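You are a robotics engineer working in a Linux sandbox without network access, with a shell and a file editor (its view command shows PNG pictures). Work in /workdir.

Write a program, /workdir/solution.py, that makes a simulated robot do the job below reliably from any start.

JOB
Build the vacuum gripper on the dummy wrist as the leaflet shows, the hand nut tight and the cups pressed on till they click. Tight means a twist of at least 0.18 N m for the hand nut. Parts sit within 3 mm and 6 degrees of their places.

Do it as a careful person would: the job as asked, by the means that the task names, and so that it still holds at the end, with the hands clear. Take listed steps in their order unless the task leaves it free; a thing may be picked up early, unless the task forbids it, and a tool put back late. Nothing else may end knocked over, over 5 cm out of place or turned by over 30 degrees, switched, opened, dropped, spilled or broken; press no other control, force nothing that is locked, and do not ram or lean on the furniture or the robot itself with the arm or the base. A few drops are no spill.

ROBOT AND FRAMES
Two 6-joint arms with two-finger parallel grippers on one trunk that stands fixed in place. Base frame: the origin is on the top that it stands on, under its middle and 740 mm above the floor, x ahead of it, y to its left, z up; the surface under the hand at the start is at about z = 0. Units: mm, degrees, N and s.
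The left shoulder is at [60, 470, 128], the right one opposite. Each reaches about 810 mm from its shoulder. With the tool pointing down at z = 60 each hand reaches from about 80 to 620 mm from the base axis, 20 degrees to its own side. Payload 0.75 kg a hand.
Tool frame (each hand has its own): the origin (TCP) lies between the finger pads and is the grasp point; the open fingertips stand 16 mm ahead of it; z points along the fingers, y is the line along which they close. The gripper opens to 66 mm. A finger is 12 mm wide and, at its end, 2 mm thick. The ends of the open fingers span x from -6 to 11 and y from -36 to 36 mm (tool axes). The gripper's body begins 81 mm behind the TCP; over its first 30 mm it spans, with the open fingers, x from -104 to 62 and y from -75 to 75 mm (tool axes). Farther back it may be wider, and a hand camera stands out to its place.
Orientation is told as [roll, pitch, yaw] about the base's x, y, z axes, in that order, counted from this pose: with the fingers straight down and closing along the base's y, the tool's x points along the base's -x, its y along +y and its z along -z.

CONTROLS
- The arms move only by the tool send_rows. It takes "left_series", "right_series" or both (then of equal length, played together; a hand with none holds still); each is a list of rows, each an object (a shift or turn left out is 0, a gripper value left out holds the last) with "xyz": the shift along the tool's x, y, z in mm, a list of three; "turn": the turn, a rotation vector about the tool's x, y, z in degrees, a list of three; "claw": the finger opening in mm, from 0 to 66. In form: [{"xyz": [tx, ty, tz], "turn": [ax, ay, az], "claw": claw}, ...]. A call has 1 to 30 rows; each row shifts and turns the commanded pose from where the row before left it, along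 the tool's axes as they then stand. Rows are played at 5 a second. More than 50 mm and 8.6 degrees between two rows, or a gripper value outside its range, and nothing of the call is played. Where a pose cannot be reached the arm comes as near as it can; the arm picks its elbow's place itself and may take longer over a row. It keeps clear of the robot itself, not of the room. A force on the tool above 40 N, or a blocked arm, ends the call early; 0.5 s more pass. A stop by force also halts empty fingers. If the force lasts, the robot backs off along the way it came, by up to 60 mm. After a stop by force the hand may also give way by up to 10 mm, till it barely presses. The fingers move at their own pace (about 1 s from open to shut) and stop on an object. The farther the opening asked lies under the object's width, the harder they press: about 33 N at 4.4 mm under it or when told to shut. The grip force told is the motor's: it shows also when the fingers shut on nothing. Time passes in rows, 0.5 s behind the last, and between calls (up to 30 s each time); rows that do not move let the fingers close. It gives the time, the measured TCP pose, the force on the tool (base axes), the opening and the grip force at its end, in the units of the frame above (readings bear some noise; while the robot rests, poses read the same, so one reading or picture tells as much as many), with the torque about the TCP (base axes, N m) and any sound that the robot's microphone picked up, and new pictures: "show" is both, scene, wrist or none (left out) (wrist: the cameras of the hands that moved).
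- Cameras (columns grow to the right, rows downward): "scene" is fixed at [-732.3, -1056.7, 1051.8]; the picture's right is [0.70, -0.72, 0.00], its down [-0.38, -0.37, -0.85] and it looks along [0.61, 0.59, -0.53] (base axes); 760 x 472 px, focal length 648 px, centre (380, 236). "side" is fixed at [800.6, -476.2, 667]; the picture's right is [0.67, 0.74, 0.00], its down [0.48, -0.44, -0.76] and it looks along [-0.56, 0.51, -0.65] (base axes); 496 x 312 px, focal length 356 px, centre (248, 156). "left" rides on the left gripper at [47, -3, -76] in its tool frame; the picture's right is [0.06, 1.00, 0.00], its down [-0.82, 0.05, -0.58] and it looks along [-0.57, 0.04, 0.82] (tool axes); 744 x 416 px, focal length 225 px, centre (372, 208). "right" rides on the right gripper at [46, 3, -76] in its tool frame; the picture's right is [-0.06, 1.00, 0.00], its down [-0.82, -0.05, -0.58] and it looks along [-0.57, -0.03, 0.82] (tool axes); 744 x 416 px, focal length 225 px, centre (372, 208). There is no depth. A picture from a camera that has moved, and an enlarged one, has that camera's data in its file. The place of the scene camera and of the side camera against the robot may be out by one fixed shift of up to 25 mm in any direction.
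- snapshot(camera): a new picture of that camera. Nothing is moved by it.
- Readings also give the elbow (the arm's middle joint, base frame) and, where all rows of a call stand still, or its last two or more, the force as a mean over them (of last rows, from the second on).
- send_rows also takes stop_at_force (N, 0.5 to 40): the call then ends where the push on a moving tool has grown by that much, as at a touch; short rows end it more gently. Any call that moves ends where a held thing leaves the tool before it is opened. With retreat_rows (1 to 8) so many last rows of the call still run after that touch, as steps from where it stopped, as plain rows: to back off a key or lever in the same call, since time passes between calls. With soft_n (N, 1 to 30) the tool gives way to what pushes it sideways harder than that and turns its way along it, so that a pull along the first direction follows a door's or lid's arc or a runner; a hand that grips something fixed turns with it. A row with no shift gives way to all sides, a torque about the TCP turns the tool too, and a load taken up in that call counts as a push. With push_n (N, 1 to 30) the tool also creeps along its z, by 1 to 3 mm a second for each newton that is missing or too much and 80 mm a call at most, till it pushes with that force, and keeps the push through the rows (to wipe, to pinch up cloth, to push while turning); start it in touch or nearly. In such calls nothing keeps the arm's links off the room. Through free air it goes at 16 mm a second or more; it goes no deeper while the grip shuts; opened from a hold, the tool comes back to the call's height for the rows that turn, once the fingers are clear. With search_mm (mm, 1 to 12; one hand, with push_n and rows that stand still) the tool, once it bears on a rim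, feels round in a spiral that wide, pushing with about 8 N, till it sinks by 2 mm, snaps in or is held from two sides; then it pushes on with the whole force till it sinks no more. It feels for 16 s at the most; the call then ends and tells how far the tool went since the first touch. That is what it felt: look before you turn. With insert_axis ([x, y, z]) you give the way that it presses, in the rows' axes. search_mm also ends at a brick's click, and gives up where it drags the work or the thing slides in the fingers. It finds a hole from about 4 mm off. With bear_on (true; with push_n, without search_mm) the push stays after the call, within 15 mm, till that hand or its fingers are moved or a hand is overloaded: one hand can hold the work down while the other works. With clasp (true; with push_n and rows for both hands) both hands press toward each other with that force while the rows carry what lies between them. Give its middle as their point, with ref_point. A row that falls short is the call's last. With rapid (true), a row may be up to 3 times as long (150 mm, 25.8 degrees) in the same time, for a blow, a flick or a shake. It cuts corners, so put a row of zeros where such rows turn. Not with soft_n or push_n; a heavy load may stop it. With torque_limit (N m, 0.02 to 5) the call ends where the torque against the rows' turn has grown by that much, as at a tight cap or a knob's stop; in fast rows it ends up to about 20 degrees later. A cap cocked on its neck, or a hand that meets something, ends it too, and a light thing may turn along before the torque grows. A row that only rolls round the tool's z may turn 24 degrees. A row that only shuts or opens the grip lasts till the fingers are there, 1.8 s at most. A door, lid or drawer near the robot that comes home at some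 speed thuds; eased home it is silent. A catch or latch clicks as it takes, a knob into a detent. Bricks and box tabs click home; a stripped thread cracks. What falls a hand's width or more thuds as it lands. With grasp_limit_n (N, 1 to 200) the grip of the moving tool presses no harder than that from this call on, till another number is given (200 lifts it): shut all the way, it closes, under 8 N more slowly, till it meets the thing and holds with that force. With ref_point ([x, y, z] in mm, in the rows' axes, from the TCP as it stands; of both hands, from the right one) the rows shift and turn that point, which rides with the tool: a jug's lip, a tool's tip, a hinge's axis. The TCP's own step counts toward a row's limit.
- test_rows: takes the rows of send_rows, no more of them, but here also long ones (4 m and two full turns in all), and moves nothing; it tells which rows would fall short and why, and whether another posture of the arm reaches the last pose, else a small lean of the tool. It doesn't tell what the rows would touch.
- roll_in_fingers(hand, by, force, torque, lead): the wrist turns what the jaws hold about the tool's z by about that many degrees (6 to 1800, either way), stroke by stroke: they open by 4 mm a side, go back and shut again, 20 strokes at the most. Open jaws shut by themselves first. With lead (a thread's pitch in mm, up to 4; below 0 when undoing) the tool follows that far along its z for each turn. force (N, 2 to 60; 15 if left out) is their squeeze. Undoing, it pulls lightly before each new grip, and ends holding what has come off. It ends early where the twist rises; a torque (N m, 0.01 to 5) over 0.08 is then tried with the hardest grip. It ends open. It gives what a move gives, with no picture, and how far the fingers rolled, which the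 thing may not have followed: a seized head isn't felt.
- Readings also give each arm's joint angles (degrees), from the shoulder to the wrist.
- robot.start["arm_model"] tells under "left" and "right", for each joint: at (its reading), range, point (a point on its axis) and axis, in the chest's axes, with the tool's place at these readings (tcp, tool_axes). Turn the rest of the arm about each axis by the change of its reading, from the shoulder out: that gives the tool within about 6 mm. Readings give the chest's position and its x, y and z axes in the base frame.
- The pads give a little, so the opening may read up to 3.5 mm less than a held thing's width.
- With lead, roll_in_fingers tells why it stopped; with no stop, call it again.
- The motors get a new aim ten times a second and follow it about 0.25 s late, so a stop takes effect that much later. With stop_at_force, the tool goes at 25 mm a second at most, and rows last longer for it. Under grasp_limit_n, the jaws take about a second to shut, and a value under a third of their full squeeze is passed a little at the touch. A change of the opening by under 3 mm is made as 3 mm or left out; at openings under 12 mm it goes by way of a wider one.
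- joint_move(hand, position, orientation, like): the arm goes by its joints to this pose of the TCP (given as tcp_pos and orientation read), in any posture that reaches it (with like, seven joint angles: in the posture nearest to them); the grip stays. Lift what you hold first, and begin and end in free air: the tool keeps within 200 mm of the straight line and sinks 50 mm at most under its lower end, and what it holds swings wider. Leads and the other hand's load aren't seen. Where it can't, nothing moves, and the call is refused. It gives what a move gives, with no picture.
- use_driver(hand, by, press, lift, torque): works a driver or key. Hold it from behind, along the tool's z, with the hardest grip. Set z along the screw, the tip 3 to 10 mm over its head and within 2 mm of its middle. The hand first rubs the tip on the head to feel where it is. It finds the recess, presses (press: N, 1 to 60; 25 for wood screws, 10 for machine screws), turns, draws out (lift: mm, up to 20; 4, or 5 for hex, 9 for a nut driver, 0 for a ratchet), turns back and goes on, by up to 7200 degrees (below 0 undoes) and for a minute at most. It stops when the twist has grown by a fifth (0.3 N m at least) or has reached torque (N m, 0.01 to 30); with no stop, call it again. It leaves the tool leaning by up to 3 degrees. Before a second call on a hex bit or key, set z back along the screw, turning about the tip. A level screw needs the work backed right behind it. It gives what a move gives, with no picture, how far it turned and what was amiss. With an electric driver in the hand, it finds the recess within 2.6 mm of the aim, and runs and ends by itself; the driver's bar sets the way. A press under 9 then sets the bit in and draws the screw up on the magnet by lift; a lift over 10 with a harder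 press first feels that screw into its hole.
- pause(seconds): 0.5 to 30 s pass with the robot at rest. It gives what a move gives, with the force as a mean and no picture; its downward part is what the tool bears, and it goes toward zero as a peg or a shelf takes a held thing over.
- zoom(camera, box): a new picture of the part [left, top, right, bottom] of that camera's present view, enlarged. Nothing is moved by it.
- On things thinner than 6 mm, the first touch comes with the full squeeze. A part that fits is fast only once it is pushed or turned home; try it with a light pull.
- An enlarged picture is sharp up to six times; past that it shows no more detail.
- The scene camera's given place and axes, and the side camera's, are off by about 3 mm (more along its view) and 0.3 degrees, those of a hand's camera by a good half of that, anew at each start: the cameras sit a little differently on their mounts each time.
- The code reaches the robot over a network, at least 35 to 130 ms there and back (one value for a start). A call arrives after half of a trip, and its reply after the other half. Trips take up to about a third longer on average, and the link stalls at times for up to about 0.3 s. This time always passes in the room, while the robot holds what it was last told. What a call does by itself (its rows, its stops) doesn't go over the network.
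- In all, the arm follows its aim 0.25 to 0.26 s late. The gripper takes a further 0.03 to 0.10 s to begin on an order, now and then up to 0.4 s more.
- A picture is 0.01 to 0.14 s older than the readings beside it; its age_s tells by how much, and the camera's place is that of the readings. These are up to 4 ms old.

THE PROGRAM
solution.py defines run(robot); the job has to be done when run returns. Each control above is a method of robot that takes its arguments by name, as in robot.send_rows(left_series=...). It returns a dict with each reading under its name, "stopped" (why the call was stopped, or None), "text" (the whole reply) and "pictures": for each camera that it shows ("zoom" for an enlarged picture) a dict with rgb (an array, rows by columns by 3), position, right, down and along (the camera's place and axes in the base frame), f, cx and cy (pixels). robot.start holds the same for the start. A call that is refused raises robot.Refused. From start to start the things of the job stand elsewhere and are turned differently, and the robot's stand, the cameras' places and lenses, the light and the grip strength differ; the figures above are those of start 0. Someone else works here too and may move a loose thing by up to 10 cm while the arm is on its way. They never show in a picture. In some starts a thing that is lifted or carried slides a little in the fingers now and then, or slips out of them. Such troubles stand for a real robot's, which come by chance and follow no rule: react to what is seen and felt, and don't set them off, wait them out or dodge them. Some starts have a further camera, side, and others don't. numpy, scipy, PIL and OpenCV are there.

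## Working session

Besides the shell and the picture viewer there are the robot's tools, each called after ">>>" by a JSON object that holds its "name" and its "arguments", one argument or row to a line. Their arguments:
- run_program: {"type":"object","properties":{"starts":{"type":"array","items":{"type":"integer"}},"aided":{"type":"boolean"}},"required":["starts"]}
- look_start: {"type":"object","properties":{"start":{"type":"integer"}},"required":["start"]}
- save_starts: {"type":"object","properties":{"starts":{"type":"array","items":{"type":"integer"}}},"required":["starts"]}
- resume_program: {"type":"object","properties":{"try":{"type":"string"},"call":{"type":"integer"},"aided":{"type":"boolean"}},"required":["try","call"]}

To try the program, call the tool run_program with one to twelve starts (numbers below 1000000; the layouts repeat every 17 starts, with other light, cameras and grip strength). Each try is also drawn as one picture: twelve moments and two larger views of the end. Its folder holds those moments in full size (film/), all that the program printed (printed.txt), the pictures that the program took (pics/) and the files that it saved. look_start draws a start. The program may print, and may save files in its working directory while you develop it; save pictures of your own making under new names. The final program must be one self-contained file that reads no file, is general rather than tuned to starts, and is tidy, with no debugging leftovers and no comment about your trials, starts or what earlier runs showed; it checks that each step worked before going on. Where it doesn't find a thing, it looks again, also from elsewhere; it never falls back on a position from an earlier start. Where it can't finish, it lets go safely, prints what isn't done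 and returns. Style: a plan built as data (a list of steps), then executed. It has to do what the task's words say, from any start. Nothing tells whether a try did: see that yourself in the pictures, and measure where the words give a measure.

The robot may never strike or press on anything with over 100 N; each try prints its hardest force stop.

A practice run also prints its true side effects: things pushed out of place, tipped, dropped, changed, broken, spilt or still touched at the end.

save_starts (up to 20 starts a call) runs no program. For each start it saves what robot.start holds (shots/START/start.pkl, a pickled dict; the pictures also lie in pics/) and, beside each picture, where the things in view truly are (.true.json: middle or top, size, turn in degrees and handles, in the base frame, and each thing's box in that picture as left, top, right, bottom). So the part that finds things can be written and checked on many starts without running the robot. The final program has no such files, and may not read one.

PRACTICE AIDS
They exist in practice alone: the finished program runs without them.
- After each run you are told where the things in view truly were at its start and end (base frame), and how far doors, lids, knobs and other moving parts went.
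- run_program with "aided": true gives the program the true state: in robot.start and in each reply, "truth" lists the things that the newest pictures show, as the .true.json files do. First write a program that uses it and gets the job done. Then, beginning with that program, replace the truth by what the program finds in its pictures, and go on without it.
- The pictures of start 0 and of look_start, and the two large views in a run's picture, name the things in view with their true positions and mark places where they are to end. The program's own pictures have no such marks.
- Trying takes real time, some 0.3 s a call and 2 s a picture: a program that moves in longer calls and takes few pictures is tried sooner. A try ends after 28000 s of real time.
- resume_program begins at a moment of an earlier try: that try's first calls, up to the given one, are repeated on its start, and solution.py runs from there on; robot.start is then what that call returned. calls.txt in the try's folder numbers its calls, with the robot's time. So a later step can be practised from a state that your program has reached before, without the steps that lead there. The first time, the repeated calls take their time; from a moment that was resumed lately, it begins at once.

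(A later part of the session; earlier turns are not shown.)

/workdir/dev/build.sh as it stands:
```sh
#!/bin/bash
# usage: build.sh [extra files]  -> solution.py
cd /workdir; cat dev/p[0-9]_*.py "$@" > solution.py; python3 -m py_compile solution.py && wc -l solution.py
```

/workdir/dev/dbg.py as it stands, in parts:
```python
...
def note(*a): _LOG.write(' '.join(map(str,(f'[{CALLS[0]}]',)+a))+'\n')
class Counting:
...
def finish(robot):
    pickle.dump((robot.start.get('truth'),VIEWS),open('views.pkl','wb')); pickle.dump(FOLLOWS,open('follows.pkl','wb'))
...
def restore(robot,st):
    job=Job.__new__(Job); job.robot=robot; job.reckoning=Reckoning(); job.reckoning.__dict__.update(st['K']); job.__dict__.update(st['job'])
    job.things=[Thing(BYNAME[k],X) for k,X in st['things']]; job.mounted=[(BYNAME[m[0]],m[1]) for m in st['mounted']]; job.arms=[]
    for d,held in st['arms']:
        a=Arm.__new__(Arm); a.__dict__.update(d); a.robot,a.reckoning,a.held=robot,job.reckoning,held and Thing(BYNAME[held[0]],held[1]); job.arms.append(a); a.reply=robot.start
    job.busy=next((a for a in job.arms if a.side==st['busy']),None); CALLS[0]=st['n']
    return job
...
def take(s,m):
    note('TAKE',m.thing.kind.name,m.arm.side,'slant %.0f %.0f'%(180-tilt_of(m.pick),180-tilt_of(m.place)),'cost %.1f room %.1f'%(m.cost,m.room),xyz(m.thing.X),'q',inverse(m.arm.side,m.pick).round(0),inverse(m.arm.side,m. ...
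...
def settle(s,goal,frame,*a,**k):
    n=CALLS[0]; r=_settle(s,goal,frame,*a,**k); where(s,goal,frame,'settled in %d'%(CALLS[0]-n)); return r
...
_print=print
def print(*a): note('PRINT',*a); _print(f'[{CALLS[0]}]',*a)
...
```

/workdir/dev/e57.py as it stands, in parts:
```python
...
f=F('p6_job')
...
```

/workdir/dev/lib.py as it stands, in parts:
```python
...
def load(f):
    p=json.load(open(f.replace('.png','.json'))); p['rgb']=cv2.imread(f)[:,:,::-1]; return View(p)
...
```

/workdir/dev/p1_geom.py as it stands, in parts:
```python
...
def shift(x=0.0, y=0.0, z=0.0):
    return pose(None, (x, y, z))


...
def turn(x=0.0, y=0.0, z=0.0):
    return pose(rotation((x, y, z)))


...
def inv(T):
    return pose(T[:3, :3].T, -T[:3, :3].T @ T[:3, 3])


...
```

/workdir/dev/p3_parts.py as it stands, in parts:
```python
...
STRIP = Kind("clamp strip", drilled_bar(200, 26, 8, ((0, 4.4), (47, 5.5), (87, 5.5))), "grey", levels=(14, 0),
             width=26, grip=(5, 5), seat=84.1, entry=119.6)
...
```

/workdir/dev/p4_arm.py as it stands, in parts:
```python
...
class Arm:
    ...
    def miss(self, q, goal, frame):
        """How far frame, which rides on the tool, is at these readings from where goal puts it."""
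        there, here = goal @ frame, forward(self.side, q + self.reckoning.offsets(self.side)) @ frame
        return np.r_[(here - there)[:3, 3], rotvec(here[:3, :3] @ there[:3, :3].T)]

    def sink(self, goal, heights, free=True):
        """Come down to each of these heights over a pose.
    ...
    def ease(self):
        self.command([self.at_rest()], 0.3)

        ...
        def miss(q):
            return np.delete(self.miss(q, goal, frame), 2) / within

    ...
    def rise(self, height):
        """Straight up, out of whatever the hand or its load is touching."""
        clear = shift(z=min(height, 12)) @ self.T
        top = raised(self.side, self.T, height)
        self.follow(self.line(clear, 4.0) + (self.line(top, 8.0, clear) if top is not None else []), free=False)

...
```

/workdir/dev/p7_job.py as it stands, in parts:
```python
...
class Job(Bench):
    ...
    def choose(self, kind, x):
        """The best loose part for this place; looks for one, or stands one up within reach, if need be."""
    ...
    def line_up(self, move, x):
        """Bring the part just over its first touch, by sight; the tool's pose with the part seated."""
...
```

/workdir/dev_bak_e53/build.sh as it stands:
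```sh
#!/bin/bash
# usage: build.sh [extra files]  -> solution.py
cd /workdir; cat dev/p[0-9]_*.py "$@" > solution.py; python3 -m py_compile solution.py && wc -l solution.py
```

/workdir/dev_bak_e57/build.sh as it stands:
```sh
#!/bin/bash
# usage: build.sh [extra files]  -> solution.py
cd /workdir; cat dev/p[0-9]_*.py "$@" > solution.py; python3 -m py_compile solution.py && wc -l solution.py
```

```bash
cd /workdir; cat > dev/t_auto.py <<'EOF'

def resumed(robot,name):
    import glob
    for p in sorted(glob.glob('/workdir/runs/04[0-9]_*/state_%s.pkl'%name))[::-1]:
        if not os.path.exists(os.path.dirname(p)+'/state_find_the_dummy_wrist.pkl'): continue
        st=pickle.load(open(p,'rb')); t={int(l.split()[0]):float(l.split()[1]) for l in open(os.path.dirname(p)+'/calls.txt') if l[0].isdigit()}
        if abs(t.get(st['n'],-9)-robot.start['time'])<0.06:
            _print(p); return restore(Counting(robot),st)
    raise KeyError(robot.start['time'])
EOF
cat > dev/t_map.py <<'EOF'

def run(robot):
    job=resumed(robot,'clamp_strip'); robot=job.robot
    try:
        move=job.choose(STRIP,0); job.take(move); arm=move.arm
        goal=job.line_up(move,0); F=arm.in_hand; mid=shift(*(goal@F)[:3,3])
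        for dx,dy,da in [(0,1.5,0),(0,3,0),(0,0,0),(0,-1.5,0),(1.5,1,0),(-1.5,1,0),(0,1,1),(0,1,-1)]:
            G=shift(dx,dy)@mid@turn(z=da)@inv(mid)@goal
            arm.sink(G,(42,39)); arm.settle(G,F,(0.6,0.6,1,1,0.4)); seq=[]
            for h in (34,29,25,21):
                arm.sink(G,(h,),free=False); d=arm.miss(arm.q-0*arm.q,goal,F); seq.append('%.0f(%.1f,%.1f,%.1f)'%(d[2],d[0],d[1],d[5]))
                if d[2]>h+3: break
            _print((dx,dy,da),' '.join(seq),'OK' if d[2]<23.5 else '--')
            arm.ease(); arm.rise(48-d[2])
    except Exception as e: note(traceback.format_exc()); print('EXC',repr(e))
    finish(robot)
EOF
dev/build.sh dev/dbg.py dev/t_auto.py dev/t_map.py; grep "STATE clamp" runs/04[014]_*/log.txt | tr '\n' ' '; head -3 runs/044_start274/calls.txt
```

```text
2023 solution.py
runs/040_start239/log.txt:[246] STATE clamp_strip runs/040_start250/log.txt:[289] STATE clamp_strip runs/040_start251/log.txt:[260] STATE clamp_strip runs/040_start252/log.txt:[273] STATE clamp_strip runs/040_start253/log.txt:[278] STATE clamp_strip runs/040_start254/log.txt:[253] STATE clamp_strip runs/040_start255/log.txt:[300] STATE clamp_strip runs/040_start256/log.txt:[248] STATE clamp_strip runs/040_start257/log.txt:[294] STATE clamp_strip runs/040_start258/log.txt:[243] STATE clamp_strip runs/040_start259/log.txt:[259] STATE clamp_strip runs/040_start260/log.txt:[248] STATE clamp_strip runs/041_start261/log.txt:[260] STATE clamp_strip runs/041_start262/log.txt:[265] STATE clamp_strip runs/041_start263/log.txt:[264] STATE clamp_strip runs/041_start264/log.txt:[253] STATE clamp_strip runs/041_start265/log.txt:[294] STATE clamp_strip runs/041_start266/log.txt:[273] STATE clamp_strip runs/041_start267/log.txt:[316] STATE clamp_strip runs/041_start268/log.txt:[255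] STATE clamp_strip runs/041_start269/log.txt:[276] STATE clamp_strip runs/041_start270/log.txt:[317] STATE clamp_strip runs/041_start271/log.txt:[259] STATE clamp_strip runs/041_start272/log.txt:[301] STATE clamp_strip runs/044_start273/log.txt:[270] STATE clamp_strip runs/044_start274/log.txt:[289] STATE clamp_strip runs/044_start275/log.txt:[246] STATE clamp_strip runs/044_start276/log.txt:[238] STATE clamp_strip runs/044_start277/log.txt:[251] STATE clamp_strip runs/044_start278/log.txt:[259] STATE clamp_strip runs/044_start279/log.txt:[251] STATE clamp_strip runs/044_start280/log.txt:[279] STATE clamp_strip runs/044_start281/log.txt:[256] STATE clamp_strip runs/044_start282/log.txt:[431] STATE clamp_strip runs/044_start283/log.txt:[261] STATE clamp_strip runs/044_start284/log.txt:[271] STATE clamp_strip 1 1.6 s send_rows
2 2.4 s joint_move
3 5.8 s send_rows
```

>>> {"name": "resume_program", "arguments": {
  "try": "044_start274",
  "call": 289
}}

```text
start 274: the program ran to its end; ended at 550 s after 94 calls; force stops 0; side effects: vac strip is still touched; picture: runs/045_start274/film.png
truly, at the start (base frame, mm): wrist adapter middle [121.0, 72.0, 8.0], turned -54.0 degrees; vacuum manifold middle [356.0, 200.0, 11.0], turned 94.0 degrees; cup stem middle [351.0, -248.0, 26.0], turned -167.0 degrees; cup stem middle [341.0, -153.0, 26.0], turned 10.0 degrees; cup stem middle [236.0, -284.0, 26.0], turned 100.0 degrees; cup stem middle [293.0, -218.0, 26.0], turned -45.0 degrees; clamp strip middle [235.0, 229.0, 18.0], turned -122.0 degrees; hand nut middle [135.0, -89.0, 9.0], turned 50.0 degrees; suction cup middle [190.0, -353.0, 12.0], turned -88.0 degrees; suction cup middle [115.0, -299.0, 12.0], turned -136.0 degrees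; suction cup middle [435.0, -238.0, 12.0], turned 32.0 degrees; suction cup middle [210.0, -224.0, 12.0], turned -55.0 degrees; stem holder middle [305.0, -355.0, 9.0], turned -90.0 degrees; strip rest middle [235.0, 229.0, 7.0], turned -122.0 degrees; leaflet middle [575.0, -163.0, 133.0], turned -90.0 degrees
truly, at the end (base frame, mm): wrist adapter middle [255.0, -120.0, 50.0], turned -90.0 degrees; vacuum manifold middle [255.0, -120.0, 69.0], turned -89.0 degrees; cup stem middle [256.0, -167.0, 94.0], turned -130.0 degrees; cup stem middle [257.0, -208.0, 94.0], turned 46.0 degrees; cup stem middle [254.0, -34.0, 94.0], turned 108.0 degrees; cup stem middle [255.0, -73.0, 94.0], turned -41.0 degrees; clamp strip middle [256.0, -123.0, 138.0], turned 89.0 degrees; hand nut middle [135.0, -89.0, 9.0], turned 50.0 degrees; suction cup middle [190.0, -353.0, 12.0], turned -88.0 degrees; suction cup middle [115.0, -299.0, 12.0], turned -136.0 degrees; suction cup middle [435.0, -238.0, 12.0], turned 32.0 degrees; suction cup middle [154.0, -219.0, 12.0], turned -8.0 degrees; stem holder middle [305.0, -355.0, 9.0], turned -90.0 degrees; leaflet middle [575.0, -163.0, 133.0], turned -90.0 degrees; strip rest middle [236.0, 229.0, 7.0], turned -122.0 degrees
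/workdir/runs/044_start274/state_clamp_strip.pkl
(0, 1.5, 0) 26(1.4,0.9,-0.2) 26(1.3,0.8,-0.2) 25(1.2,0.8,-0.2) 26(1.1,-0.9,-0.1) --
(0, 3, 0) 34(-0.7,2.5,-0.3) 31(-0.1,1.3,-0.3) 28(-0.4,1.8,-0.4) 22(-0.8,1.7,-0.2) OK
(0, 0, 0) 33(0.2,0.3,0.0) 29(0.4,0.0,0.1) 28(0.3,-0.8,-0.0) --
(0, -1.5, 0) 36(-0.2,-1.7,-0.0) 31(0.5,-1.2,-0.1) 30(0.7,-2.7,-0.0) --
(1.5, 1, 0) 35(1.6,0.0,-0.4) 29(1.0,0.3,-0.3) 26(0.8,-0.2,-0.4) 23(1.2,-0.6,-0.2) OK
(-1.5, 1, 0) 35(-1.2,0.4,-0.2) 29(-0.9,-0.0,-0.1) 25(-1.1,0.1,-0.2) 23(-1.1,-0.5,-0.2) OK
(0, 1, 1) 32(0.4,-0.3,0.6) 27(0.0,-0.2,0.7) 24(-0.2,0.1,0.6) 21(0.1,0.2,0.5) OK
(0, 1, -1) 34(-0.1,0.5,-1.1) 32(-0.5,-0.0,-1.3) 28(-0.3,-1.0,-1.2) 25(-0.3,-1.9,-1.2) --
```

>>> {"name": "resume_program", "arguments": {
  "try": "044_start278",
  "call": 259
}}

```text
start 278: the program ran to its end; ended at 497 s after 102 calls; force stops 0; side effects: vac strip is still touched; picture: runs/046_start278/film.png
truly, at the start (base frame, mm): wrist adapter middle [393.0, -172.0, 8.0], turned -69.0 degrees; vacuum manifold middle [322.0, 44.0, 11.0], turned -74.0 degrees; cup stem middle [95.0, -229.0, 26.0], turned 163.0 degrees; cup stem middle [155.0, -176.0, 26.0], turned -22.0 degrees; cup stem middle [229.0, -483.0, 26.0], turned 57.0 degrees; cup stem middle [226.0, -411.0, 26.0], turned 157.0 degrees; clamp strip middle [203.0, 238.0, 18.0], turned -80.0 degrees; hand nut middle [94.0, 210.0, 9.0], turned 48.0 degrees; suction cup middle [391.0, -292.0, 12.0], turned 90.0 degrees; suction cup middle [228.0, -363.0, 12.0], turned -5.0 degrees; suction cup middle [113.0, -107.0, 12.0], turned -12.0 degrees; suction cup middle [221.0, -226.0, 12.0], turned 144.0 degrees; stem holder middle [305.0, -355.0, 9.0], turned -90.0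 degrees; leaflet middle [572.0, -163.0, 133.0], turned -96.0 degrees; strip rest middle [203.0, 238.0, 7.0], turned -80.0 degrees
truly, at the end (base frame, mm): wrist adapter middle [255.0, -120.0, 50.0], turned -90.0 degrees; vacuum manifold middle [255.0, -120.0, 69.0], turned -90.0 degrees; cup stem middle [255.0, -34.0, 94.0], turned 134.0 degrees; cup stem middle [255.0, -74.0, 94.0], turned -45.0 degrees; cup stem middle [255.0, -208.0, 94.0], turned 85.0 degrees; cup stem middle [255.0, -168.0, 94.0], turned -135.0 degrees; clamp strip middle [255.0, -120.0, 133.0], turned 89.0 degrees; hand nut middle [94.0, 210.0, 9.0], turned 48.0 degrees; suction cup middle [391.0, -292.0, 12.0], turned 90.0 degrees; suction cup middle [228.0, -363.0, 12.0], turned -5.0 degrees; suction cup middle [113.0, -107.0, 12.0], turned -12.0 degrees; suction cup middle [178.0, -262.0, 12.0], turned 160.0 degrees; stem holder middle [305.0, -355.0, 9.0], turned -90.0 degrees; leaflet middle [572.0, -163.0, 133.0], turned -96.0 degrees; strip rest middle [203.0, 239.0, 7.0], turned -80.0 degrees
/workdir/runs/044_start278/state_clamp_strip.pkl
(0, 1.5, 0) 30(0.6,-0.2,-0.5) 29(0.2,0.2,-0.2) 25(0.5,0.2,-0.1) 24(0.9,-1.3,-0.2) --
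(0, 3, 0) 31(-1.3,1.8,-0.9) 30(-0.3,0.4,-0.8) 26(-1.0,-0.0,-0.7) 24(-0.8,-0.8,-0.9) --
(0, 0, 0) 32(0.1,-1.8,-0.5) 29(0.0,-1.7,-0.5) 26(-0.2,-2.5,-0.6) 26(0.2,-3.0,-0.6) --
(0, -1.5, 0) 35(-0.0,-3.9,-0.4) 35(0.2,-5.1,-0.2) --
(1.5, 1, 0) 34(1.6,-0.4,-0.0) 31(1.8,-1.0,-0.1) 27(2.4,-0.8,-0.0) 26(2.6,-1.9,-0.1) --
(-1.5, 1, 0) 35(-1.3,-0.6,-0.5) 29(-1.4,-0.6,-0.3) 26(-1.7,-1.2,-0.3) 26(-1.1,-1.8,-0.6) --
(0, 1, 1) 34(-0.1,-1.5,0.4) 30(-0.2,-1.0,0.3) 26(0.5,-2.2,0.4) 26(0.7,-2.9,0.6) --
(0, 1, -1) 34(-0.2,0.0,-1.1) 29(-0.4,0.5,-1.1) 26(-0.6,0.3,-1.1) 21(0.5,-0.1,-1.3) OK
```

>>> {"name": "resume_program", "arguments": {
  "try": "040_start250",
  "call": 289
}}

```text
start 250: the program ran to its end; ended at 558 s after 92 calls; force stops 0; side effects: vac strip is still touched; picture: runs/047_start250/film.png
truly, at the start (base frame, mm): wrist adapter middle [404.0, 80.0, 8.0], turned 115.0 degrees; vacuum manifold middle [382.0, 307.0, 11.0], turned 58.0 degrees; cup stem middle [386.0, -152.0, 26.0], turned -136.0 degrees; cup stem middle [513.0, -277.0, 26.0], turned -54.0 degrees; cup stem middle [90.0, -151.0, 26.0], turned -172.0 degrees; cup stem middle [411.0, -91.0, 26.0], turned -36.0 degrees; clamp strip middle [265.0, 315.0, 18.0], turned -90.0 degrees; hand nut middle [136.0, 193.0, 9.0], turned -120.0 degrees; suction cup middle [208.0, -68.0, 12.0], turned 176.0 degrees; suction cup middle [292.0, 80.0, 12.0], turned 138.0 degrees; suction cup middle [446.0, -278.0, 12.0], turned -32.0 degrees; suction cup middle [236.0, -357.0, 12.0], turned 70.0 degrees; stem holder middle [355.0, -255.0, 9.0], turned -90.0 degrees; leaflet middle [584.0, 1.0, 133.0], turned -86.0 degrees; strip rest middle [265.0, 315.0, 7.0], turned -90.0 degrees
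truly, at the end (base frame, mm): wrist adapter middle [305.0, -20.0, 50.0], turned 90.0 degrees; vacuum manifold middle [305.0, -20.0, 69.0], turned -89.0 degrees; cup stem middle [304.0, 26.0, 94.0], turned -113.0 degrees; cup stem middle [305.0, -108.0, 94.0], turned -76.0 degrees; cup stem middle [304.0, 67.0, 94.0], turned -134.0 degrees; cup stem middle [306.0, -68.0, 94.0], turned -14.0 degrees; clamp strip middle [304.0, -21.0, 140.0], turned -91.0 degrees; hand nut middle [136.0, 193.0, 9.0], turned -120.0 degrees; suction cup middle [208.0, -68.0, 12.0], turned 176.0 degrees; suction cup middle [206.0, 98.0, 12.0], turned 109.0 degrees; suction cup middle [446.0, -278.0, 12.0], turned -32.0 degrees; suction cup middle [236.0, -357.0, 12.0], turned 70.0 degrees; stem holder middle [355.0, -255.0, 9.0], turned -90.0 degrees; leaflet middle [584.0, 1.0, 133.0], turned -86.0 degrees; strip rest middle [264.0, 315.0, 7.0], turned -90.0 degrees
/workdir/runs/040_start250/state_clamp_strip.pkl
(0, 1.5, 0) 30(0.4,1.7,0.1) 29(0.6,1.2,0.1) 25(0.8,1.7,0.1) 22(0.3,1.8,0.0) OK
(0, 3, 0) 34(0.3,3.2,-0.2) 29(0.2,2.4,-0.1) 26(0.2,2.1,-0.1) 25(0.5,1.5,-0.2) --
(0, 0, 0) 31(0.1,0.1,-0.0) 28(-0.2,0.1,-0.2) 22(-0.4,-0.3,0.0) 17(-0.5,0.5,-0.1) OK
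(0, -1.5, 0) 32(-0.6,-0.5,-0.1) 30(0.1,-0.9,-0.1) 25(-0.0,-0.7,-0.1) 21(0.2,-0.6,-0.1) OK
(1.5, 1, 0) 32(0.4,0.5,-0.0) 29(0.5,0.7,0.0) 23(0.4,0.5,-0.1) 22(0.6,-0.1,-0.1) OK
(-1.5, 1, 0) 34(-2.8,0.3,-0.2) 30(-2.0,0.2,0.1) 25(-1.7,0.3,0.0) 25(-1.3,-0.0,0.1) --
(0, 1, 1) 36(0.6,0.2,1.1) 29(0.8,-0.4,0.9) 26(-0.3,-0.0,1.0) 25(0.1,-1.2,0.8) --
(0, 1, -1) 33(0.4,1.0,-0.7) 30(-1.3,0.7,-1.0) 26(-1.4,0.7,-1.2) 24(-0.5,-0.6,-1.2) --
```

>>> {"name": "resume_program", "arguments": {
  "try": "041_start264",
  "call": 253
}}

```text
start 264: the program ran to its end; ended at 469 s after 82 calls; force stops 0; side effects: vac strip is still touched; picture: runs/048_start264/film.png
truly, at the start (base frame, mm): wrist adapter middle [102.0, 24.0, 8.0], turned -162.0 degrees; vacuum manifold middle [323.0, 257.0, 11.0], turned -100.0 degrees; cup stem middle [283.0, -78.0, 26.0], turned -34.0 degrees; cup stem middle [368.0, -298.0, 26.0], turned -45.0 degrees; cup stem middle [166.0, 124.0, 26.0], turned 25.0 degrees; cup stem middle [125.0, -265.0, 26.0], turned -23.0 degrees; clamp strip middle [164.0, 263.0, 18.0], turned -56.0 degrees; hand nut middle [369.0, 95.0, 9.0], turned 14.0 degrees; suction cup middle [220.0, -208.0, 12.0], turned -27.0 degrees; suction cup middle [361.0, 27.0, 12.0], turned -103.0 degrees; suction cup middle [391.0, -37.0, 12.0], turned -145.0 degrees; suction cup middle [386.0, -386.0, 12.0], turned -65.0 degrees; stem holder middle [305.0, -205.0, 9.0], turned -90.0 degrees; leaflet middle [580.0, 29.0, 133.0], turned -103.0 degrees; strip rest middle [164.0, 263.0, 7.0], turned -56.0 degrees
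truly, at the end (base frame, mm): wrist adapter middle [255.0, 30.0, 50.0], turned 90.0 degrees; vacuum manifold middle [255.0, 30.0, 69.0], turned -90.0 degrees; cup stem middle [255.0, 78.0, 94.0], turned -14.0 degrees; cup stem middle [255.0, -16.0, 94.0], turned -15.0 degrees; cup stem middle [255.0, 118.0, 94.0], turned 42.0 degrees; cup stem middle [255.0, -56.0, 94.0], turned -45.0 degrees; clamp strip middle [254.0, 32.0, 132.0], turned -91.0 degrees; hand nut middle [369.0, 95.0, 9.0], turned 14.0 degrees; suction cup middle [220.0, -208.0, 12.0], turned -27.0 degrees; suction cup middle [361.0, 27.0, 12.0], turned -103.0 degrees; suction cup middle [391.0, -37.0, 12.0], turned -145.0 degrees; suction cup middle [386.0, -386.0, 12.0], turned -65.0 degrees; stem holder middle [305.0, -205.0, 9.0], turned -90.0 degrees; strip rest middle [164.0, 263.0, 7.0], turned -56.0 degrees; leaflet middle [580.0, 29.0, 133.0], turned -103.0 degrees
/workdir/runs/041_start264/state_clamp_strip.pkl
(0, 1.5, 0) 34(0.2,0.2,-0.1) 30(0.1,0.5,-0.0) 26(0.5,0.2,-0.1) 21(0.1,0.5,-0.1) OK
(0, 3, 0) 36(0.3,1.8,-0.0) 30(0.1,2.3,0.1) 29(0.3,1.7,0.1) --
(0, 0, 0) 36(0.4,-0.6,-0.0) 31(0.4,-0.3,-0.0) 26(0.5,0.1,0.0) 22(-0.1,-0.3,-0.1) OK
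(0, -1.5, 0) 35(0.9,-1.9,0.1) 30(0.6,-1.4,0.1) 29(0.9,-2.2,0.1) --
(1.5, 1, 0) 35(1.7,0.5,0.1) 30(1.6,0.9,0.1) 29(2.0,0.2,0.1) --
(-1.5, 1, 0) 33(-1.7,0.9,0.1) 30(-1.2,0.7,0.2) 26(-0.9,0.5,-0.1) 22(-1.0,0.7,-0.2) OK
(0, 1, 1) 35(0.9,0.7,1.0) 30(0.5,0.7,1.2) 27(0.7,0.8,1.1) 22(0.3,0.9,1.0) OK
(0, 1, -1) 35(0.4,0.4,-0.9) 29(-0.1,1.0,-0.8) 26(0.5,0.6,-1.0) 23(0.3,0.3,-1.0) OK
```

```bash
cd /workdir; cat > dev/zb.py <<'EOF'
import glob,re,sys
seat={'clamp':84.1,'adapter':42,'manifold':58,'stem':68.6,'cup':109.6}[sys.argv[2]]; n=bad=0
for f in sorted(glob.glob('runs/0[3-9]*_start*/log.txt')):
    if int(f[5:8])<int(sys.argv[1]): continue
    L=open(f).read().split('\n'); on=False; out=[]; head=''
    if 'STATE find_the_dummy' not in L[0]: continue
    for l in L:
        if 'STATE' in l: on=sys.argv[2] in l
        if not on: continue
        if 'TAKE '+sys.argv[2] in l:
            m=re.search(r'(left|right) slant (\d+) (\d+).*\] (\[.*\])',l); out.append('| '+m.group(1)[0]+' sl '+m.group(3))
        if 'lowered' in l:
            s=re.findall(r'(-?\d+)\((-?[\d.]+),(-?[\d.]+)\)',l); out.append('L%s(%s,%s)'%s[-1] if s else 'L')
        if 'pressed' in l:
            m=re.search(r'at \(([-\d.]+) ([-\d.]+) ([-\d.]+)',l); out.append('P%.0f'%(float(m.group(3))-seat))
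        if 'pecked' in l: out.append('K'+l.split('pecked ')[1].split()[0])
    n+=1
    if any(o[0] in 'PK' for o in out): bad+=1; print(f[5:17],' '.join(out))
print(bad,'of',n)
EOF
for k in adapter manifold stem cup; do echo $k; python3 dev/zb.py 39 $k; done
```

```text
adapter
039_start243 | r sl 10 | l sl 20 L58(0.4,-2.7) P0
039_start248 | l sl 28 L57(-0.2,0.3) P22 P1
040_start250 | l sl 0 L57(1.2,-1.4) P1
040_start258 | l sl 20 L25(1.0,-0.4) P0
041_start261 | r sl 0 L57(0.8,2.5) P57 L57(1.3,1.2) P0
041_start263 | l sl 0 L56(1.3,0.1) P0
043_start257 | r sl 0 | r sl 0 L56(-0.0,1.0) P23 P0
043_start258 | l sl 20 | r sl 28 L58(1.5,1.0) P2
043_start264 | r sl 28 L57(0.3,0.1) P1
044_start284 | l sl 0 L57(-0.8,1.6) P0
10 of 56
manifold
039_start238 | l sl 0 | l sl 0 L9(0.0,0.7) P1
039_start243 | l sl 10 | l sl 10 L41(0.9,-2.1) P1
039_start247 | l sl 0 L42(-0.1,-1.2) P10 P1
039_start248 | l sl 0 L43(0.7,-0.7) P1
040_start239 | l sl 0 L42(0.7,-0.1) P1
040_start250 | l sl 0 L10(0.2,-0.2) P2
040_start251 | l sl 20 L41(0.9,-0.7) P1
040_start252 | l sl 20 L10(0.0,-1.4) P1
040_start254 | l sl 0 L41(1.0,-1.4) P9 P0
041_start262 | l sl 20 L41(0.5,0.4) P0
041_start268 | l sl 20 L42(1.9,-3.1) P1
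043_start239 | l sl 0 L-0(-1.0,-0.2) L5(-0.4,0.1) | l sl 0 L9(-1.3,-0.4) P0
043_start268 | l sl 20 L41(-0.4,-0.5) P1
044_start274 | l sl 20 L40(0.6,0.4) P0
044_start282 | l sl 0 L42(0.9,-2.7) P42 L43(0.1,-1.0) P42 L43(0.9,-1.9) P42 L42(-0.2,-0.0) P42 L42(1.8,-4.0) P14 P12 L4(1.5,-1.6) | l sl 0 | l sl 0 L1(-0.1,-0.9)
044_start283 | l sl 10 L41(2.0,-1.9) P1
16 of 56
stem
039_start238 | l sl 0 L-3(0.5,1.2) | r sl 0 L-1(0.7,2.7) | l sl 0 L-3(1.0,0.1) | r sl 0 L9(1.5,2.5) P-6 | l sl 20 L0(0.8,-3.3) | r sl 0 L-4(1.6,1.2)
039_start241 | r sl 0 L-3(0.4,0.6) | r sl 0 L10(1.1,3.1) P-4 | r sl 0 L-1(0.9,1.0) | r sl 0 L-4(1.3,-0.7)
039_start242 | r sl 0 L-3(0.6,1.4) | r sl 0 L10(1.3,1.6) P-2 | r sl 0 L1(1.0,1.9) | r sl 0 L8(2.2,1.2) P-4
039_start243 | r sl 0 L7(1.6,2.8) P-6 | r sl 0 L11(0.8,1.9) P-3 | r sl 0 L9(1.6,2.9) P2 L-0(1.7,1.8) | r sl 0 L-2(0.4,2.8) | r sl 0 L7(1.9,1.9) P-4
039_start244 | r sl 0 L7(2.1,2.8) P-4 L-3(-0.1,0.4) | r sl 0 L-2(1.0,2.0) | r sl 0 L3(2.5,3.7) P-8 | r sl 0 L-3(0.6,0.0)
039_start246 | l sl 0 L-3(0.3,-0.1) | r sl 0 L11(0.8,2.2) P-1 | r sl 0 L11(1.4,2.0) P-0 | l sl 20 L-0(1.1,-1.8) | r sl 0 L-3(0.6,0.0)
039_start249 | l sl 0 L-3(1.2,0.6) | r sl 0 L-2(0.9,2.7) | r sl 0 L8(2.8,3.3) P-2 L-3(1.5,1.9) | r sl 0 L-3(0.6,-0.0)
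040_start250 | r sl 0 L-1(0.6,3.5) | l sl 0 L8(2.2,-1.5) P7 L-3(0.1,1.0) | r sl 0 L-1(0.5,1.0) | r sl 0 L-1(0.7,1.1) | r sl 0 L-3(2.0,0.3)
040_start260 | r sl 0 L8(0.1,2.7) P-5 | r sl 0 L-2(0.8,2.2) | r sl 0 L-0(1.3,0.7) | r sl 0 L-4(0.8,-0.6)
041_start262 | r sl 0 L8(1.4,2.7) P-4 L-3(0.5,1.8) | r sl 0 L-1(0.4,2.9) | r sl 0 L-1(1.2,1.2) | r sl 36 L0(0.2,0.3) | r sl 0 L-3(0.3,1.1)
044_start278 | r sl 0 L-4(0.7,1.9) | r sl 0 L-2(1.3,2.7) | r sl 0 L9(2.3,4.0) P-2 | r sl 0 L-4(1.8,1.0)
11 of 56
cup
039_start239 | l sl 0 L0(-0.1,-1.0) | r sl 0 | r sl 0 L8(0.3,0.8) P2 | r sl 0 L5(2.1,3.3) P-22 L-4(0.4,-0.3) | r sl 0 L1(-0.4,1.2)
039_start243 | r sl 0 L9(-0.2,0.9) P-2 | r sl 0 L1(-1.3,1.0) | r sl 0 L-1(-0.1,1.2) | r sl 0 L-1(-1.5,1.9)
039_start245 | r sl 0 L8(0.4,0.2) P2 | r sl 0 L-0(0.3,0.8) | r sl 0 L-1(1.5,0.1) | r sl 0 L-0(-0.4,0.3)
039_start246 | r sl 0 L1(0.2,0.0) | l sl 0 L-1(0.3,-1.5) | r sl 0 L2(0.4,-0.4) | r sl 0 L-1(-0.3,0.8) | r sl 28 L-1(-0.2,0.6) | r sl 0 L7(1.0,1.4) P-0
039_start249 | r sl 0 L9(-0.4,-0.3) P1 | r sl 0 L1(1.1,1.1) | r sl 0 L1(1.1,1.4) | r sl 36 L3(-1.0,-1.2) | r sl 0 L8(-1.0,3.5) P-1
040_start239 | l sl 0 L-1(-0.3,-1.6) | r sl 0 L5(-0.3,-0.7) P2 | r sl 0 L2(0.3,1.6) | r sl 0 L-0(-0.7,1.5)
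040_start251 | r sl 0 L12(0.8,1.6) P1 L0(1.1,1.9) | r sl 0 L7(-0.1,-0.4) P-2 | r sl 0 L-0(-0.2,1.9) | r sl 0 L1(0.3,1.6) | r sl 0 L-1(0.6,1.8)
040_start255 | l sl 0 L0(0.5,-0.4) | r sl 0 L-1(-0.3,-0.4) | l sl 0 L-0(0.6,-1.7) | r sl 0 L2(0.6,-0.2) | r sl 28 L2(-0.9,0.2) | r sl 0 L9(0.9,1.7) P1
041_start267 | l sl 0 | l sl 0 L-1(0.3,-1.2) | r sl 0 L6(-0.2,0.3) P0 | r sl 0 L-1(0.7,0.8) | l sl 29 L | r sl 39 L3(-0.0,0.5) | r sl 0 L1(1.0,0.9)
043_start239 | l sl 0 L-1(-0.1,-1.8) | r sl 0 | r sl 0 | r sl 0 L7(0.6,0.4) P0 L-1(0.1,0.3) | r sl 0 L6(-0.1,-0.0) P1 L1(-0.3,-0.2) | r sl 44 L1(1.0,1.2) | r sl 38 L4(-1.2,0.2) | r sl 0 L0(0.6,1.1) | l sl 13 L-2(0.2,-0.6) | l sl 0 L-2(0.3,0.2) | l sl 36 L4(-0.4,1.0) | r sl 0 L-0(0.0,1.8)
044_start282 | l sl 0 L0(0.4,-0.8) | r sl 0 L9(0.7,1.5) P1 | r sl 0 L2(0.3,0.5) | r sl 36 L0(0.8,0.6) | r sl 0 L-1(-0.2,1.0)
044_start283 | r sl 0 L10(0.6,0.0) P2 | r sl 0 L-0(-0.4,0.6) | r sl 28 L-1(-0.4,0.5) | r sl 0 L-0(-0.3,0.7) | r sl 38 L3(1.0,1.2) | r sl 0 L-1(-0.5,0.3)
12 of 56
```

```bash
cd /workdir; a=$(grep -n "STATE manifold" runs/044_start282/log.txt | cut -d: -f1); cut -c1-200 runs/044_start282/log.txt | sed -n "$a,$((a+85))p" | sed 's/ sd \[.*//; s/ dq .* wrist/ wrist/'
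```

```text
[146] STATE manifold
[146] TAKE manifold left slant 0 0 cost 6.3 room 53.5 (362.8 322.4 -0.4 | 88.7 tilt 0.3) q [-26.  10. 121.  -0.  50.  65.] [-68.  39.  59.   0.  81.  22.]
[149]    fit manifold score 0.62 n 204 (362.6 319.5 2.0 | 88.7 tilt 0.7) moved [-3.   0.2  2.4 -0.   0.6  0. ]
[149]    obs left ok tool moved [-1.5  0.9 -1.8] wrist [255.6 -23.3  89.6]
[152]    settled in 0 off [-0.64  0.38 -0.97  0.12  0.14  0.16] F [ 1.9 -0.8  1.9] lag [ 0.26  0.17  0.19 -0.03 -0.02  0.03] gap 49.5
[154]    gap 35.6
[156]    fit manifold score 0.61 n 180 (194.5 -25.1 123.4 | 89.9 tilt 0.1) moved [-1.7  0.5 -0.2 -0.1 -0.5  0.4]
[157]    fit manifold score 0.63 n 180 (194.5 -25.0 123.4 | 89.9 tilt 0.3) moved [-1.7  0.5  3.8  0.  -0.7  0.4]
[158]    fit manifold score 0.60 n 178 (194.6 -24.1 123.3 | 89.9 tilt 0.1) moved [-13.2   0.5  11.3   0.1  79.6   0.5]
[159]    fit build score 0.85 n 215 (255.1 -21.1 -2.4 | 89.7 tilt 0.7) moved [ 2.2  0.6 -2.4  0.2 -0.7  0.1]
[159]    obs left ok tool moved [ 0.3 -1.1  1.9] wrist [255.6 -23.5  89.6]
[163]    settled in 0 off [-0.03  0.31 42.76  0.51  0.18 -0.1 ] F [-0.8  2.6 -2.3] lag [-0.21  0.63  0.74  0.2   0.03 -0.08] gap 35.6
[165]    lowered 42(0.1,-0.7) 42(0.9,-2.7) F [ 0.7 -1.9 12.7] tilt 0.3
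[166]    send_rows {'push_n': 9, 'search_mm': 3} t 276.7 the left tool went since the first touch: [0.1, 1.7, 0.1]
[167]    pressed [0.1 1.6 0.3] at (256.9 -24.9 99.8 | 90.8 tilt 0.3) F [-2.9  8.4  2.5] gap 35.6 rest [-0.   0.1 -0. ] [-1.4  5.  -6. ]
[171]    fit manifold score 0.63 n 179 (199.1 -21.5 115.2 | 89.2 tilt 4.0) moved [ 1.3  0.  -0.4  0.1 -3.5 -0.3]
[172]    fit manifold score 0.64 n 179 (199.1 -21.5 115.0 | 89.2 tilt 4.0) moved [ 1.2  0.   3.4 -0.  -3.5 -0.3]
[173]    fit manifold score 0.63 n 179 (199.1 -21.6 114.7 | 89.2 tilt 3.9) moved [-13.4   0.1   9.5  -0.2  76.5  -0.3]
[174]    fit build score 0.85 n 197 (255.9 -23.3 -0.6 | 89.7 tilt 0.3) moved [ 0.2 -0.3 -0.6  0.1 -0.3  0.1]
[174]    obs left ok tool moved [-0.1 -0.1  0.1] wrist [255.5 -23.6  89.7]
[179]    settled in 1 off [-0.33  0.63 44.49  0.73  0.24 -0.24] F [-0.2 -1.1 -1.6] lag [ 0.17  0.83  0.31  0.48 -0.12 -0.  ] gap 35.6
[182]    lowered 43(-0.2,-0.5) 43(0.1,-1.0) 43(0.1,-1.0) F [ 1.7 -4.2 12. ] tilt 0.6
[183]    send_rows {'push_n': 9, 'search_mm': 3} t 312.2 the left tool went since the first touch: [-0.5, 0.9, 0.0]
[184]    pressed [-0.6  0.9  0.1] at (255.3 -24.0 100.2 | 90.7 tilt 0.1) F [-3.   9.1  4.6] gap 35.6 rest [ 0.  -0.2 -0.1] [-1.   0.9 -3. ]
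[188]    fit manifold score 0.62 n 179 (197.1 -23.2 117.1 | 89.4 tilt 1.4) moved [ 1.  -0.5 -1.2 -0.2 -1.4 -0. ]
[189]    fit manifold score 0.64 n 179 (197.1 -23.2 116.7 | 89.4 tilt 1.3) moved [ 1.  -0.5  2.4  0.  -1.3  0. ]
[190]    fit manifold score 0.64 n 179 (197.2 -23.2 116.5 | 89.4 tilt 1.4) moved [-14.4  -0.6   9.4  -0.3  78.7   0.3]
[191]    fit build score 0.84 n 218 (255.7 -23.5 -0.8 | 89.6 tilt 0.2) moved [ 0.1 -0.2 -0.8  0.1 -0.2 -0.1]
[191]    obs left ok tool moved [-0.1  0.   0.3] wrist [255.6 -23.6  89.7]
[195]    settled in 0 off [ 0.18 -0.73 47.57 -0.18  0.15  0.09] F [ 0.3 -0.6 -0.9] lag [ 0.16  0.87 -0.38 -0.2   0.77 -0.16] gap 35.6
[198]    lowered 44(-0.1,-0.4) 43(0.5,-0.6) 43(0.9,-1.9) F [ 0.8 -0.4 13.8] tilt 1.0
[199]    send_rows {'push_n': 9, 'search_mm': 3} t 345.0 the left tool went since the first touch: [0.0, -2.1, -0.1]
[200]    pressed [ 0.  -2.2  0.3] at (256.8 -28.0 100.5 | 90.8 tilt 0.8) F [-3.7  9.5  6.5] gap 35.6 rest [-0.1 -0.1 -0.1] [ 0.7 -4.7 -1.3]
[204]    fit manifold score 0.63 n 180 (198.5 -23.8 114.8 | 89.5 tilt 1.9) moved [ 0.6 -0.  -0.8  0.3 -2.1  0. ]
[205]    fit manifold score 0.63 n 180 (198.5 -23.6 114.7 | 89.5 tilt 1.9) moved [ 0.8 -0.1  3.1  0.1 -2.   0.1]
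[206]    fit manifold score 0.65 n 180 (198.5 -23.6 114.4 | 89.5 tilt 1.9) moved [-13.8  -0.    9.8   0.2  78.   -0.1]
[207]    fit build score 0.85 n 218 (255.4 -23.6 0.1 | 89.7 tilt 0.1) moved [ 0.   0.2  0.1  0.  -0.1  0. ]
[207]    obs left ok tool moved [ 0.2 -0.  -0.1] wrist [255.6 -23.7  89.7]
[214]    settled in 3 off [-0.33 -0.56 43.08 -0.12 -0.09 -0.27] F [ 2.  -2.5 -1.2] lag [ 0.08  0.83  0.77 -0.27 -0.09  0.42] gap 35.6
[216]    lowered 42(-0.3,0.1) 42(-0.2,-0.0) F [ 0.7 -1.8 11.7] tilt 0.7
[217]    send_rows {'push_n': 9, 'search_mm': 3} t 380.6 the left tool went since the first touch: [0.5, -2.6, -0.1]
[218]    pressed [ 0.5 -2.6  0.1] at (255.9 -26.4 100.1 | 89.6 tilt 0.9) F [-2.7  9.2  7.1] gap 35.6 rest [-0.  -0.2 -0.1] [-0.6 -1.2 -4.1]
[222]    fit manifold score 0.61 n 180 (199.2 -21.6 118.4 | 89.6 tilt 1.7) moved [ 1.2 -0.1 -0.7  0.1 -1.6  0.1]
[223]    fit manifold score 0.62 n 179 (199.2 -21.8 118.0 | 89.6 tilt 1.7) moved [ 1.  -0.2  2.9  0.1 -1.6  0.1]
[224]    fit manifold score 0.61 n 179 (199.2 -21.5 117.9 | 89.6 tilt 1.8) moved [-13.7  -0.1   9.3   0.2  78.3  -0.1]
[225]    fit build score 0.83 n 213 (255.5 -23.4 -0.2 | 89.8 tilt 0.2) moved [ 0.2  0.  -0.2  0.  -0.1  0. ]
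[225]    obs left ok tool moved [ 0.  -0.1  0.1] wrist [255.6 -23.7  89.7]
[231]    settled in 2 off [-0.15  0.07 43.07  0.42  0.47 -0.25] F [-1.1  2.5 -3. ] lag [-0.1   1.05  0.64  0.17  0.52 -0.02] gap 35.6
[233]    lowered 42(0.8,-2.7) 42(1.8,-4.0) F [ 1.9 -3.3 10.9] tilt 0.7
[234]    send_rows {'push_n': 9, 'search_mm': 3} t 411.9 the left tool went since the first touch: [-4.0, -4.7, -28.7] / stopped in row 3 (left hand): it sank and bears again, or is held from two side
[235]    pressed [ -4.2  -4.8 -28.6] at (253.2 -32.7 71.8 | 89.1 tilt 1.8) F [ 1.6 -0.9  2.3] gap 35.6 rest [-0.  0. -0.] [-0.4  1.  -4.5]
[236]    send_rows {'push_n': 7} t 419.3 
[237]    pressed [ 4.5 -2.5 -1.9] at (257.7 -35.2 69.9 | 89.3 tilt 3.5) F [-1.7  5.7  5.2] gap 35.6 rest [-0.1 -0.1  0. ] [-0.5  1.8 -5.4]
[241]    fit manifold score 0.33 n 192 (202.5 -37.9 126.5 | 93.2 tilt 3.4) moved [-13.3  -3.3   5.   -1.6  -3.4   3.6]
[242]    fit manifold score 0.20 n 184 (199.0 -22.3 107.1 | 89.5 tilt 0.6) moved [  2.4   0.3 -10.2   0.4  -0.   -0.1]
[243]    fit manifold score 0.62 n 182 (199.3 -22.5 121.0 | 89.5 tilt 13.6) moved [-12.8   0.    8.7  -0.   65.8  -0.1]
[243] PRINT fit the manifold: the manifold has shifted in the fingers
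[246]    fit manifold score 0.63 n 182 (200.8 -24.3 142.5 | 89.7 tilt 13.4) moved [ 0.2 -0.6 -0.  -0.4  0.  -0. ]
[247]    fit manifold score 0.62 n 182 (200.7 -24.1 142.9 | 89.7 tilt 13.4) moved [ 1.4 -0.5  4.2 -0.   0.1 -0. ]
[248]    fit manifold score 0.63 n 182 (200.7 -24.0 143.2 | 89.7 tilt 13.3) moved [-12.2  -0.5  10.2  -0.1  80.1   0. ]
[251]    fit manifold score 0.59 n 180 (423.1 356.9 31.0 | -90.5 tilt 1.1) moved [ 1.8  0.8 -0.1  0.1  0.1  0. ]
[252]    fit manifold score 0.62 n 183 (423.3 359.3 30.8 | -90.6 tilt 1.5) moved [-0.6  1.   3.7  0.4 -0.1  0. ]
[253]    fit manifold score 0.57 n 179 (423.1 357.2 30.7 | -90.6 tilt 1.5) moved [-13.    0.8   9.2   0.5  80.1  -0.3]
[255]    settled in 0 off [ 0.83 -0.92  6.43 -0.49 -0.2   0.21] F [ 1.2 -1.2 -2.2] lag [-0.02  0.34  0.25 -0.69 -0.01  0.07] gap 35.6
[258]    lowered 4(0.5,-0.8) 4(1.6,-1.4) 4(1.5,-1.6) F [-6.3 -1.2 19.6] tilt 0.2
[259]    leave gap 35.6 F [-2.8  1.4 -3.9]
[262]    fit manifold score 0.65 n 196 (422.8 357.1 1.8 | 87.8 tilt 0.6) moved [-0.5 -0.7  1.8 -0.3  0.5 -1. ]
[262]    obs left ok tool moved [-1.2  0.9 -1.7] wrist [255.6 -23.7  89.7]
[262] TAKE manifold left slant 0 0 cost 6.3 room 36.4 (421.2 358.3 0.2 | 87.9 tilt 0.0) q [-18.  16. 111.   0.  53.  75.] [-68.  39.  59.   0.  81.  22.]
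[266]    fit manifold score 0.53 n 183 (420.0 374.3 0.1 | 88.0 tilt 0.8) moved [15.9  1.8 -0.1  0.8  0.1  0.1]
[269]    fit manifold score 0.96 n 346 (422.1 393.1 -1.5 | 87.9 tilt 0.3) moved [-1.2  1.7 -1.5  0.2 -0.2  3.9]
[269] PRINT fit the manifold: the manifold is no longer where it was
[270] TAKE manifold left slant 0 0 cost 6.4 room 46.6 (422.1 393.1 -1.5 | 87.9 tilt 0.3) q [-12.  15. 113.   0.  52.  79.] [-68.  39.  59.   0.  81.  22.]
[273]    fit manifold score 0.93 n 203 (421.0 393.3 0.2 | 87.9 tilt 0.4) moved [ 0.2  1.2  1.6  0.1 -0.1 -0. ]
[273]    obs left ok tool moved [ 0.  -0.5  0.1] wrist [255.6 -23.7  89.7]
[276]    settled in 0 off [ 0.92 -0.12  0.47  0.08 -0.27 -0.18] F [-0.2 -0.2  1.7] lag [-0.24  0.11  0.4   0.37 -0.25 -0.49] gap 49.8
[278]    gap 36.0
[280]    fit manifold score 0.87 n 178 (197.2 -23.1 116.3 | 89.5 tilt 0.6) moved [-0.9 -1.  -0.4  0.1 -0.2  0.1]
[281]    fit build score 0.90 n 203 (254.4 -22.6 -2.3 | 89.5 tilt 0.2) moved [ 1.   1.2 -2.3  0.2 -0.  -0.3]
[281]    obs left ok tool moved [ 0.3 -0.2  2.7] wrist [255.5 -23.4  89.6]
[287]    settled in 2 off [-0.44 -0.53 40.75  0.34 -0.04 -0.14] F [ 0.2  1.5 -2.6] lag [ 0.07  0.63  0.84 -0.23 -0.14  0.16] gap 36.0
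[296]    lowered 38(-0.6,-0.5) 37(-0.5,-0.7) 26(-0.8,-0.6) 19(-0.4,-0.6) 10(-0.1,-0.6) 6(-0.3,-0.8) 2(-0.2,-0.7) 1(-0.2,-0.7) 1(-0.1,-0.9) F [ 0.3 -0.4 13.2] tilt 0.2
[300]    fit manifold score 0.92 n 192 (255.9 -23.8 59.6 | 89.4 tilt 0.4) moved [-0.3 -0.4  1.6 -0.2 -0.3 -0.2]
[300] STATE stem+87
[300] TAKE stem left slant 0 0 cost 0.3 room 14.4 (224.3 123.2 -2.2 | 0.0 tilt 0.3) q [-65.  15. 108.   0.  57.  -5.] [-64.  21.  84.   0.  75.  -4.]
[303]    fit stem score 0.79 n 190 (225.8 120.4 0.5 | -0.0 tilt 0.3) moved [ 1.5 -2.8  2.7 -0.5 -0.3 -0. ]
```

```bash
cd /workdir; grep -n "fit manifold" runs/044_start282/log.txt | head -4 | cut -c1-200; cat > dev/zc.py <<'EOF'
import glob,re,sys,collections
import numpy as np
S=collections.defaultdict(list)
for f in sorted(glob.glob('runs/0[3-9]*_start*/log.txt')):
    if int(f[5:8])<39: continue
    L=open(f).read().split('\n'); st=''; prev=''
    if 'STATE find_the_dummy' not in L[0]: continue
    for l in L:
        if 'STATE' in l: st=l.split()[-1]
        m=re.search(r'fit (manifold|clamp strip|adapter) score ([\d.]+)',l)
        if m and 'TAKE' in prev: S[m.group(1),'recheck'].append((float(m.group(2)),f[5:17]))
        elif m and '   gap' in prev: S[m.group(1),'held'].append((float(m.group(2)),f[5:17]))
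        elif m and st=='find_the_parts' and float(m.group(2))>0.55: S[m.group(1),'survey'].append((float(m.group(2)),f[5:17]))
        prev=l
for k,v in sorted(S.items()): v.sort(); print(k,len(v),'median',v[len(v)//2][0],[(a,b[:3]+b[-4:]) for a,b in v[:12]])
EOF
python3 dev/zc.py
```

```text
51:[50]    fit manifold score 0.74 n 164 (362.8 322.4 -0.4 | 88.7 tilt 0.3) moved [-1.6 -7.6 -0.4  0.2  0.1  5.9] sd [1.25 5.1  3.64 0.64 0.37 0.2 ]
105:[149]    fit manifold score 0.62 n 204 (362.6 319.5 2.0 | 88.7 tilt 0.7) moved [-3.   0.2  2.4 -0.   0.6  0. ] sd [0.23 0.19 0.29 0.34 1.37 0.06]
109:[156]    fit manifold score 0.61 n 180 (194.5 -25.1 123.4 | 89.9 tilt 0.1) moved [-1.7  0.5 -0.2 -0.1 -0.5  0.4] sd [0.24 0.14 0.16 1.1  0.17 0.05]
110:[157]    fit manifold score 0.63 n 180 (194.5 -25.0 123.4 | 89.9 tilt 0.3) moved [-1.7  0.5  3.8  0.  -0.7  0.4] sd [0.24 0.23 0.19 1.06 0.15 0.09]
('adapter', 'held') 55 median 0.91 [(0.81, '039t241'), (0.81, '044t278'), (0.82, '040t258'), (0.84, '044t275'), (0.86, '043t260'), (0.88, '039t248'), (0.88, '041t261'), (0.88, '041t265'), (0.88, '043t258'), (0.88, '044t276'), (0.89, '039t243'), (0.89, '040t255')]
('adapter', 'recheck') 69 median 0.91 [(0.0, '039t243'), (0.08, '044t280'), (0.13, '044t274'), (0.19, '044t282'), (0.25, '043t256'), (0.32, '043t256'), (0.64, '040t259'), (0.79, '039t242'), (0.82, '044t282'), (0.87, '044t276'), (0.89, '039t248'), (0.89, '041t265')]
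('adapter', 'survey') 58 median 0.93 [(0.71, '044t282'), (0.73, '041t265'), (0.8, '044t278'), (0.85, '041t268'), (0.85, '044t280'), (0.86, '039t247'), (0.86, '041t263'), (0.86, '043t268'), (0.9, '041t261'), (0.9, '041t271'), (0.9, '044t281'), (0.91, '039t246')]
('clamp strip', 'held') 55 median 0.84 [(0.65, '043t264'), (0.75, '041t272'), (0.77, '041t270'), (0.79, '041t263'), (0.79, '043t268'), (0.79, '044t278'), (0.8, '040t250'), (0.81, '040t260'), (0.81, '041t267'), (0.81, '041t269'), (0.81, '043t239'), (0.81, '043t260')]
('clamp strip', 'recheck') 61 median 0.9 [(0.25, '044t278'), (0.69, '043t264'), (0.84, '044t278'), (0.86, '041t269'), (0.87, '040t258'), (0.88, '043t258'), (0.88, '044t284'), (0.89, '039t245'), (0.89, '039t249'), (0.89, '040t250'), (0.89, '040t255'), (0.89, '041t263')]
('clamp strip', 'survey') 69 median 0.94 [(0.59, '039t241'), (0.81, '039t244'), (0.83, '039t248'), (0.83, '044t276'), (0.87, '039t249'), (0.87, '040t250'), (0.88, '041t267'), (0.9, '043t257'), (0.9, '044t282'), (0.91, '039t248'), (0.91, '040t257'), (0.91, '041t265')]
('manifold', 'held') 55 median 0.86 [(0.45, '044t276'), (0.61, '044t282'), (0.84, '039t245'), (0.84, '041t261'), (0.84, '041t262'), (0.84, '041t263'), (0.84, '044t283'), (0.85, '039t246'), (0.85, '040t239'), (0.85, '040t251'), (0.85, '040t252'), (0.85, '040t254')]
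('manifold', 'recheck') 67 median 0.92 [(0.0, '039t242'), (0.06, '039t238'), (0.49, '040t255'), (0.53, '044t282'), (0.62, '044t282'), (0.87, '041t262'), (0.88, '044t279'), (0.89, '040t251'), (0.89, '043t258'), (0.89, '043t262'), (0.9, '039t241'), (0.9, '040t239')]
('manifold', 'survey') 58 median 0.95 [(0.74, '040t257'), (0.74, '044t282'), (0.81, '044t283'), (0.9, '039t239'), (0.9, '040t256'), (0.9, '044t273'), (0.91, '041t264'), (0.91, '041t266'), (0.91, '043t239'), (0.91, '043t256'), (0.91, '043t262'), (0.91, '043t264')]
```

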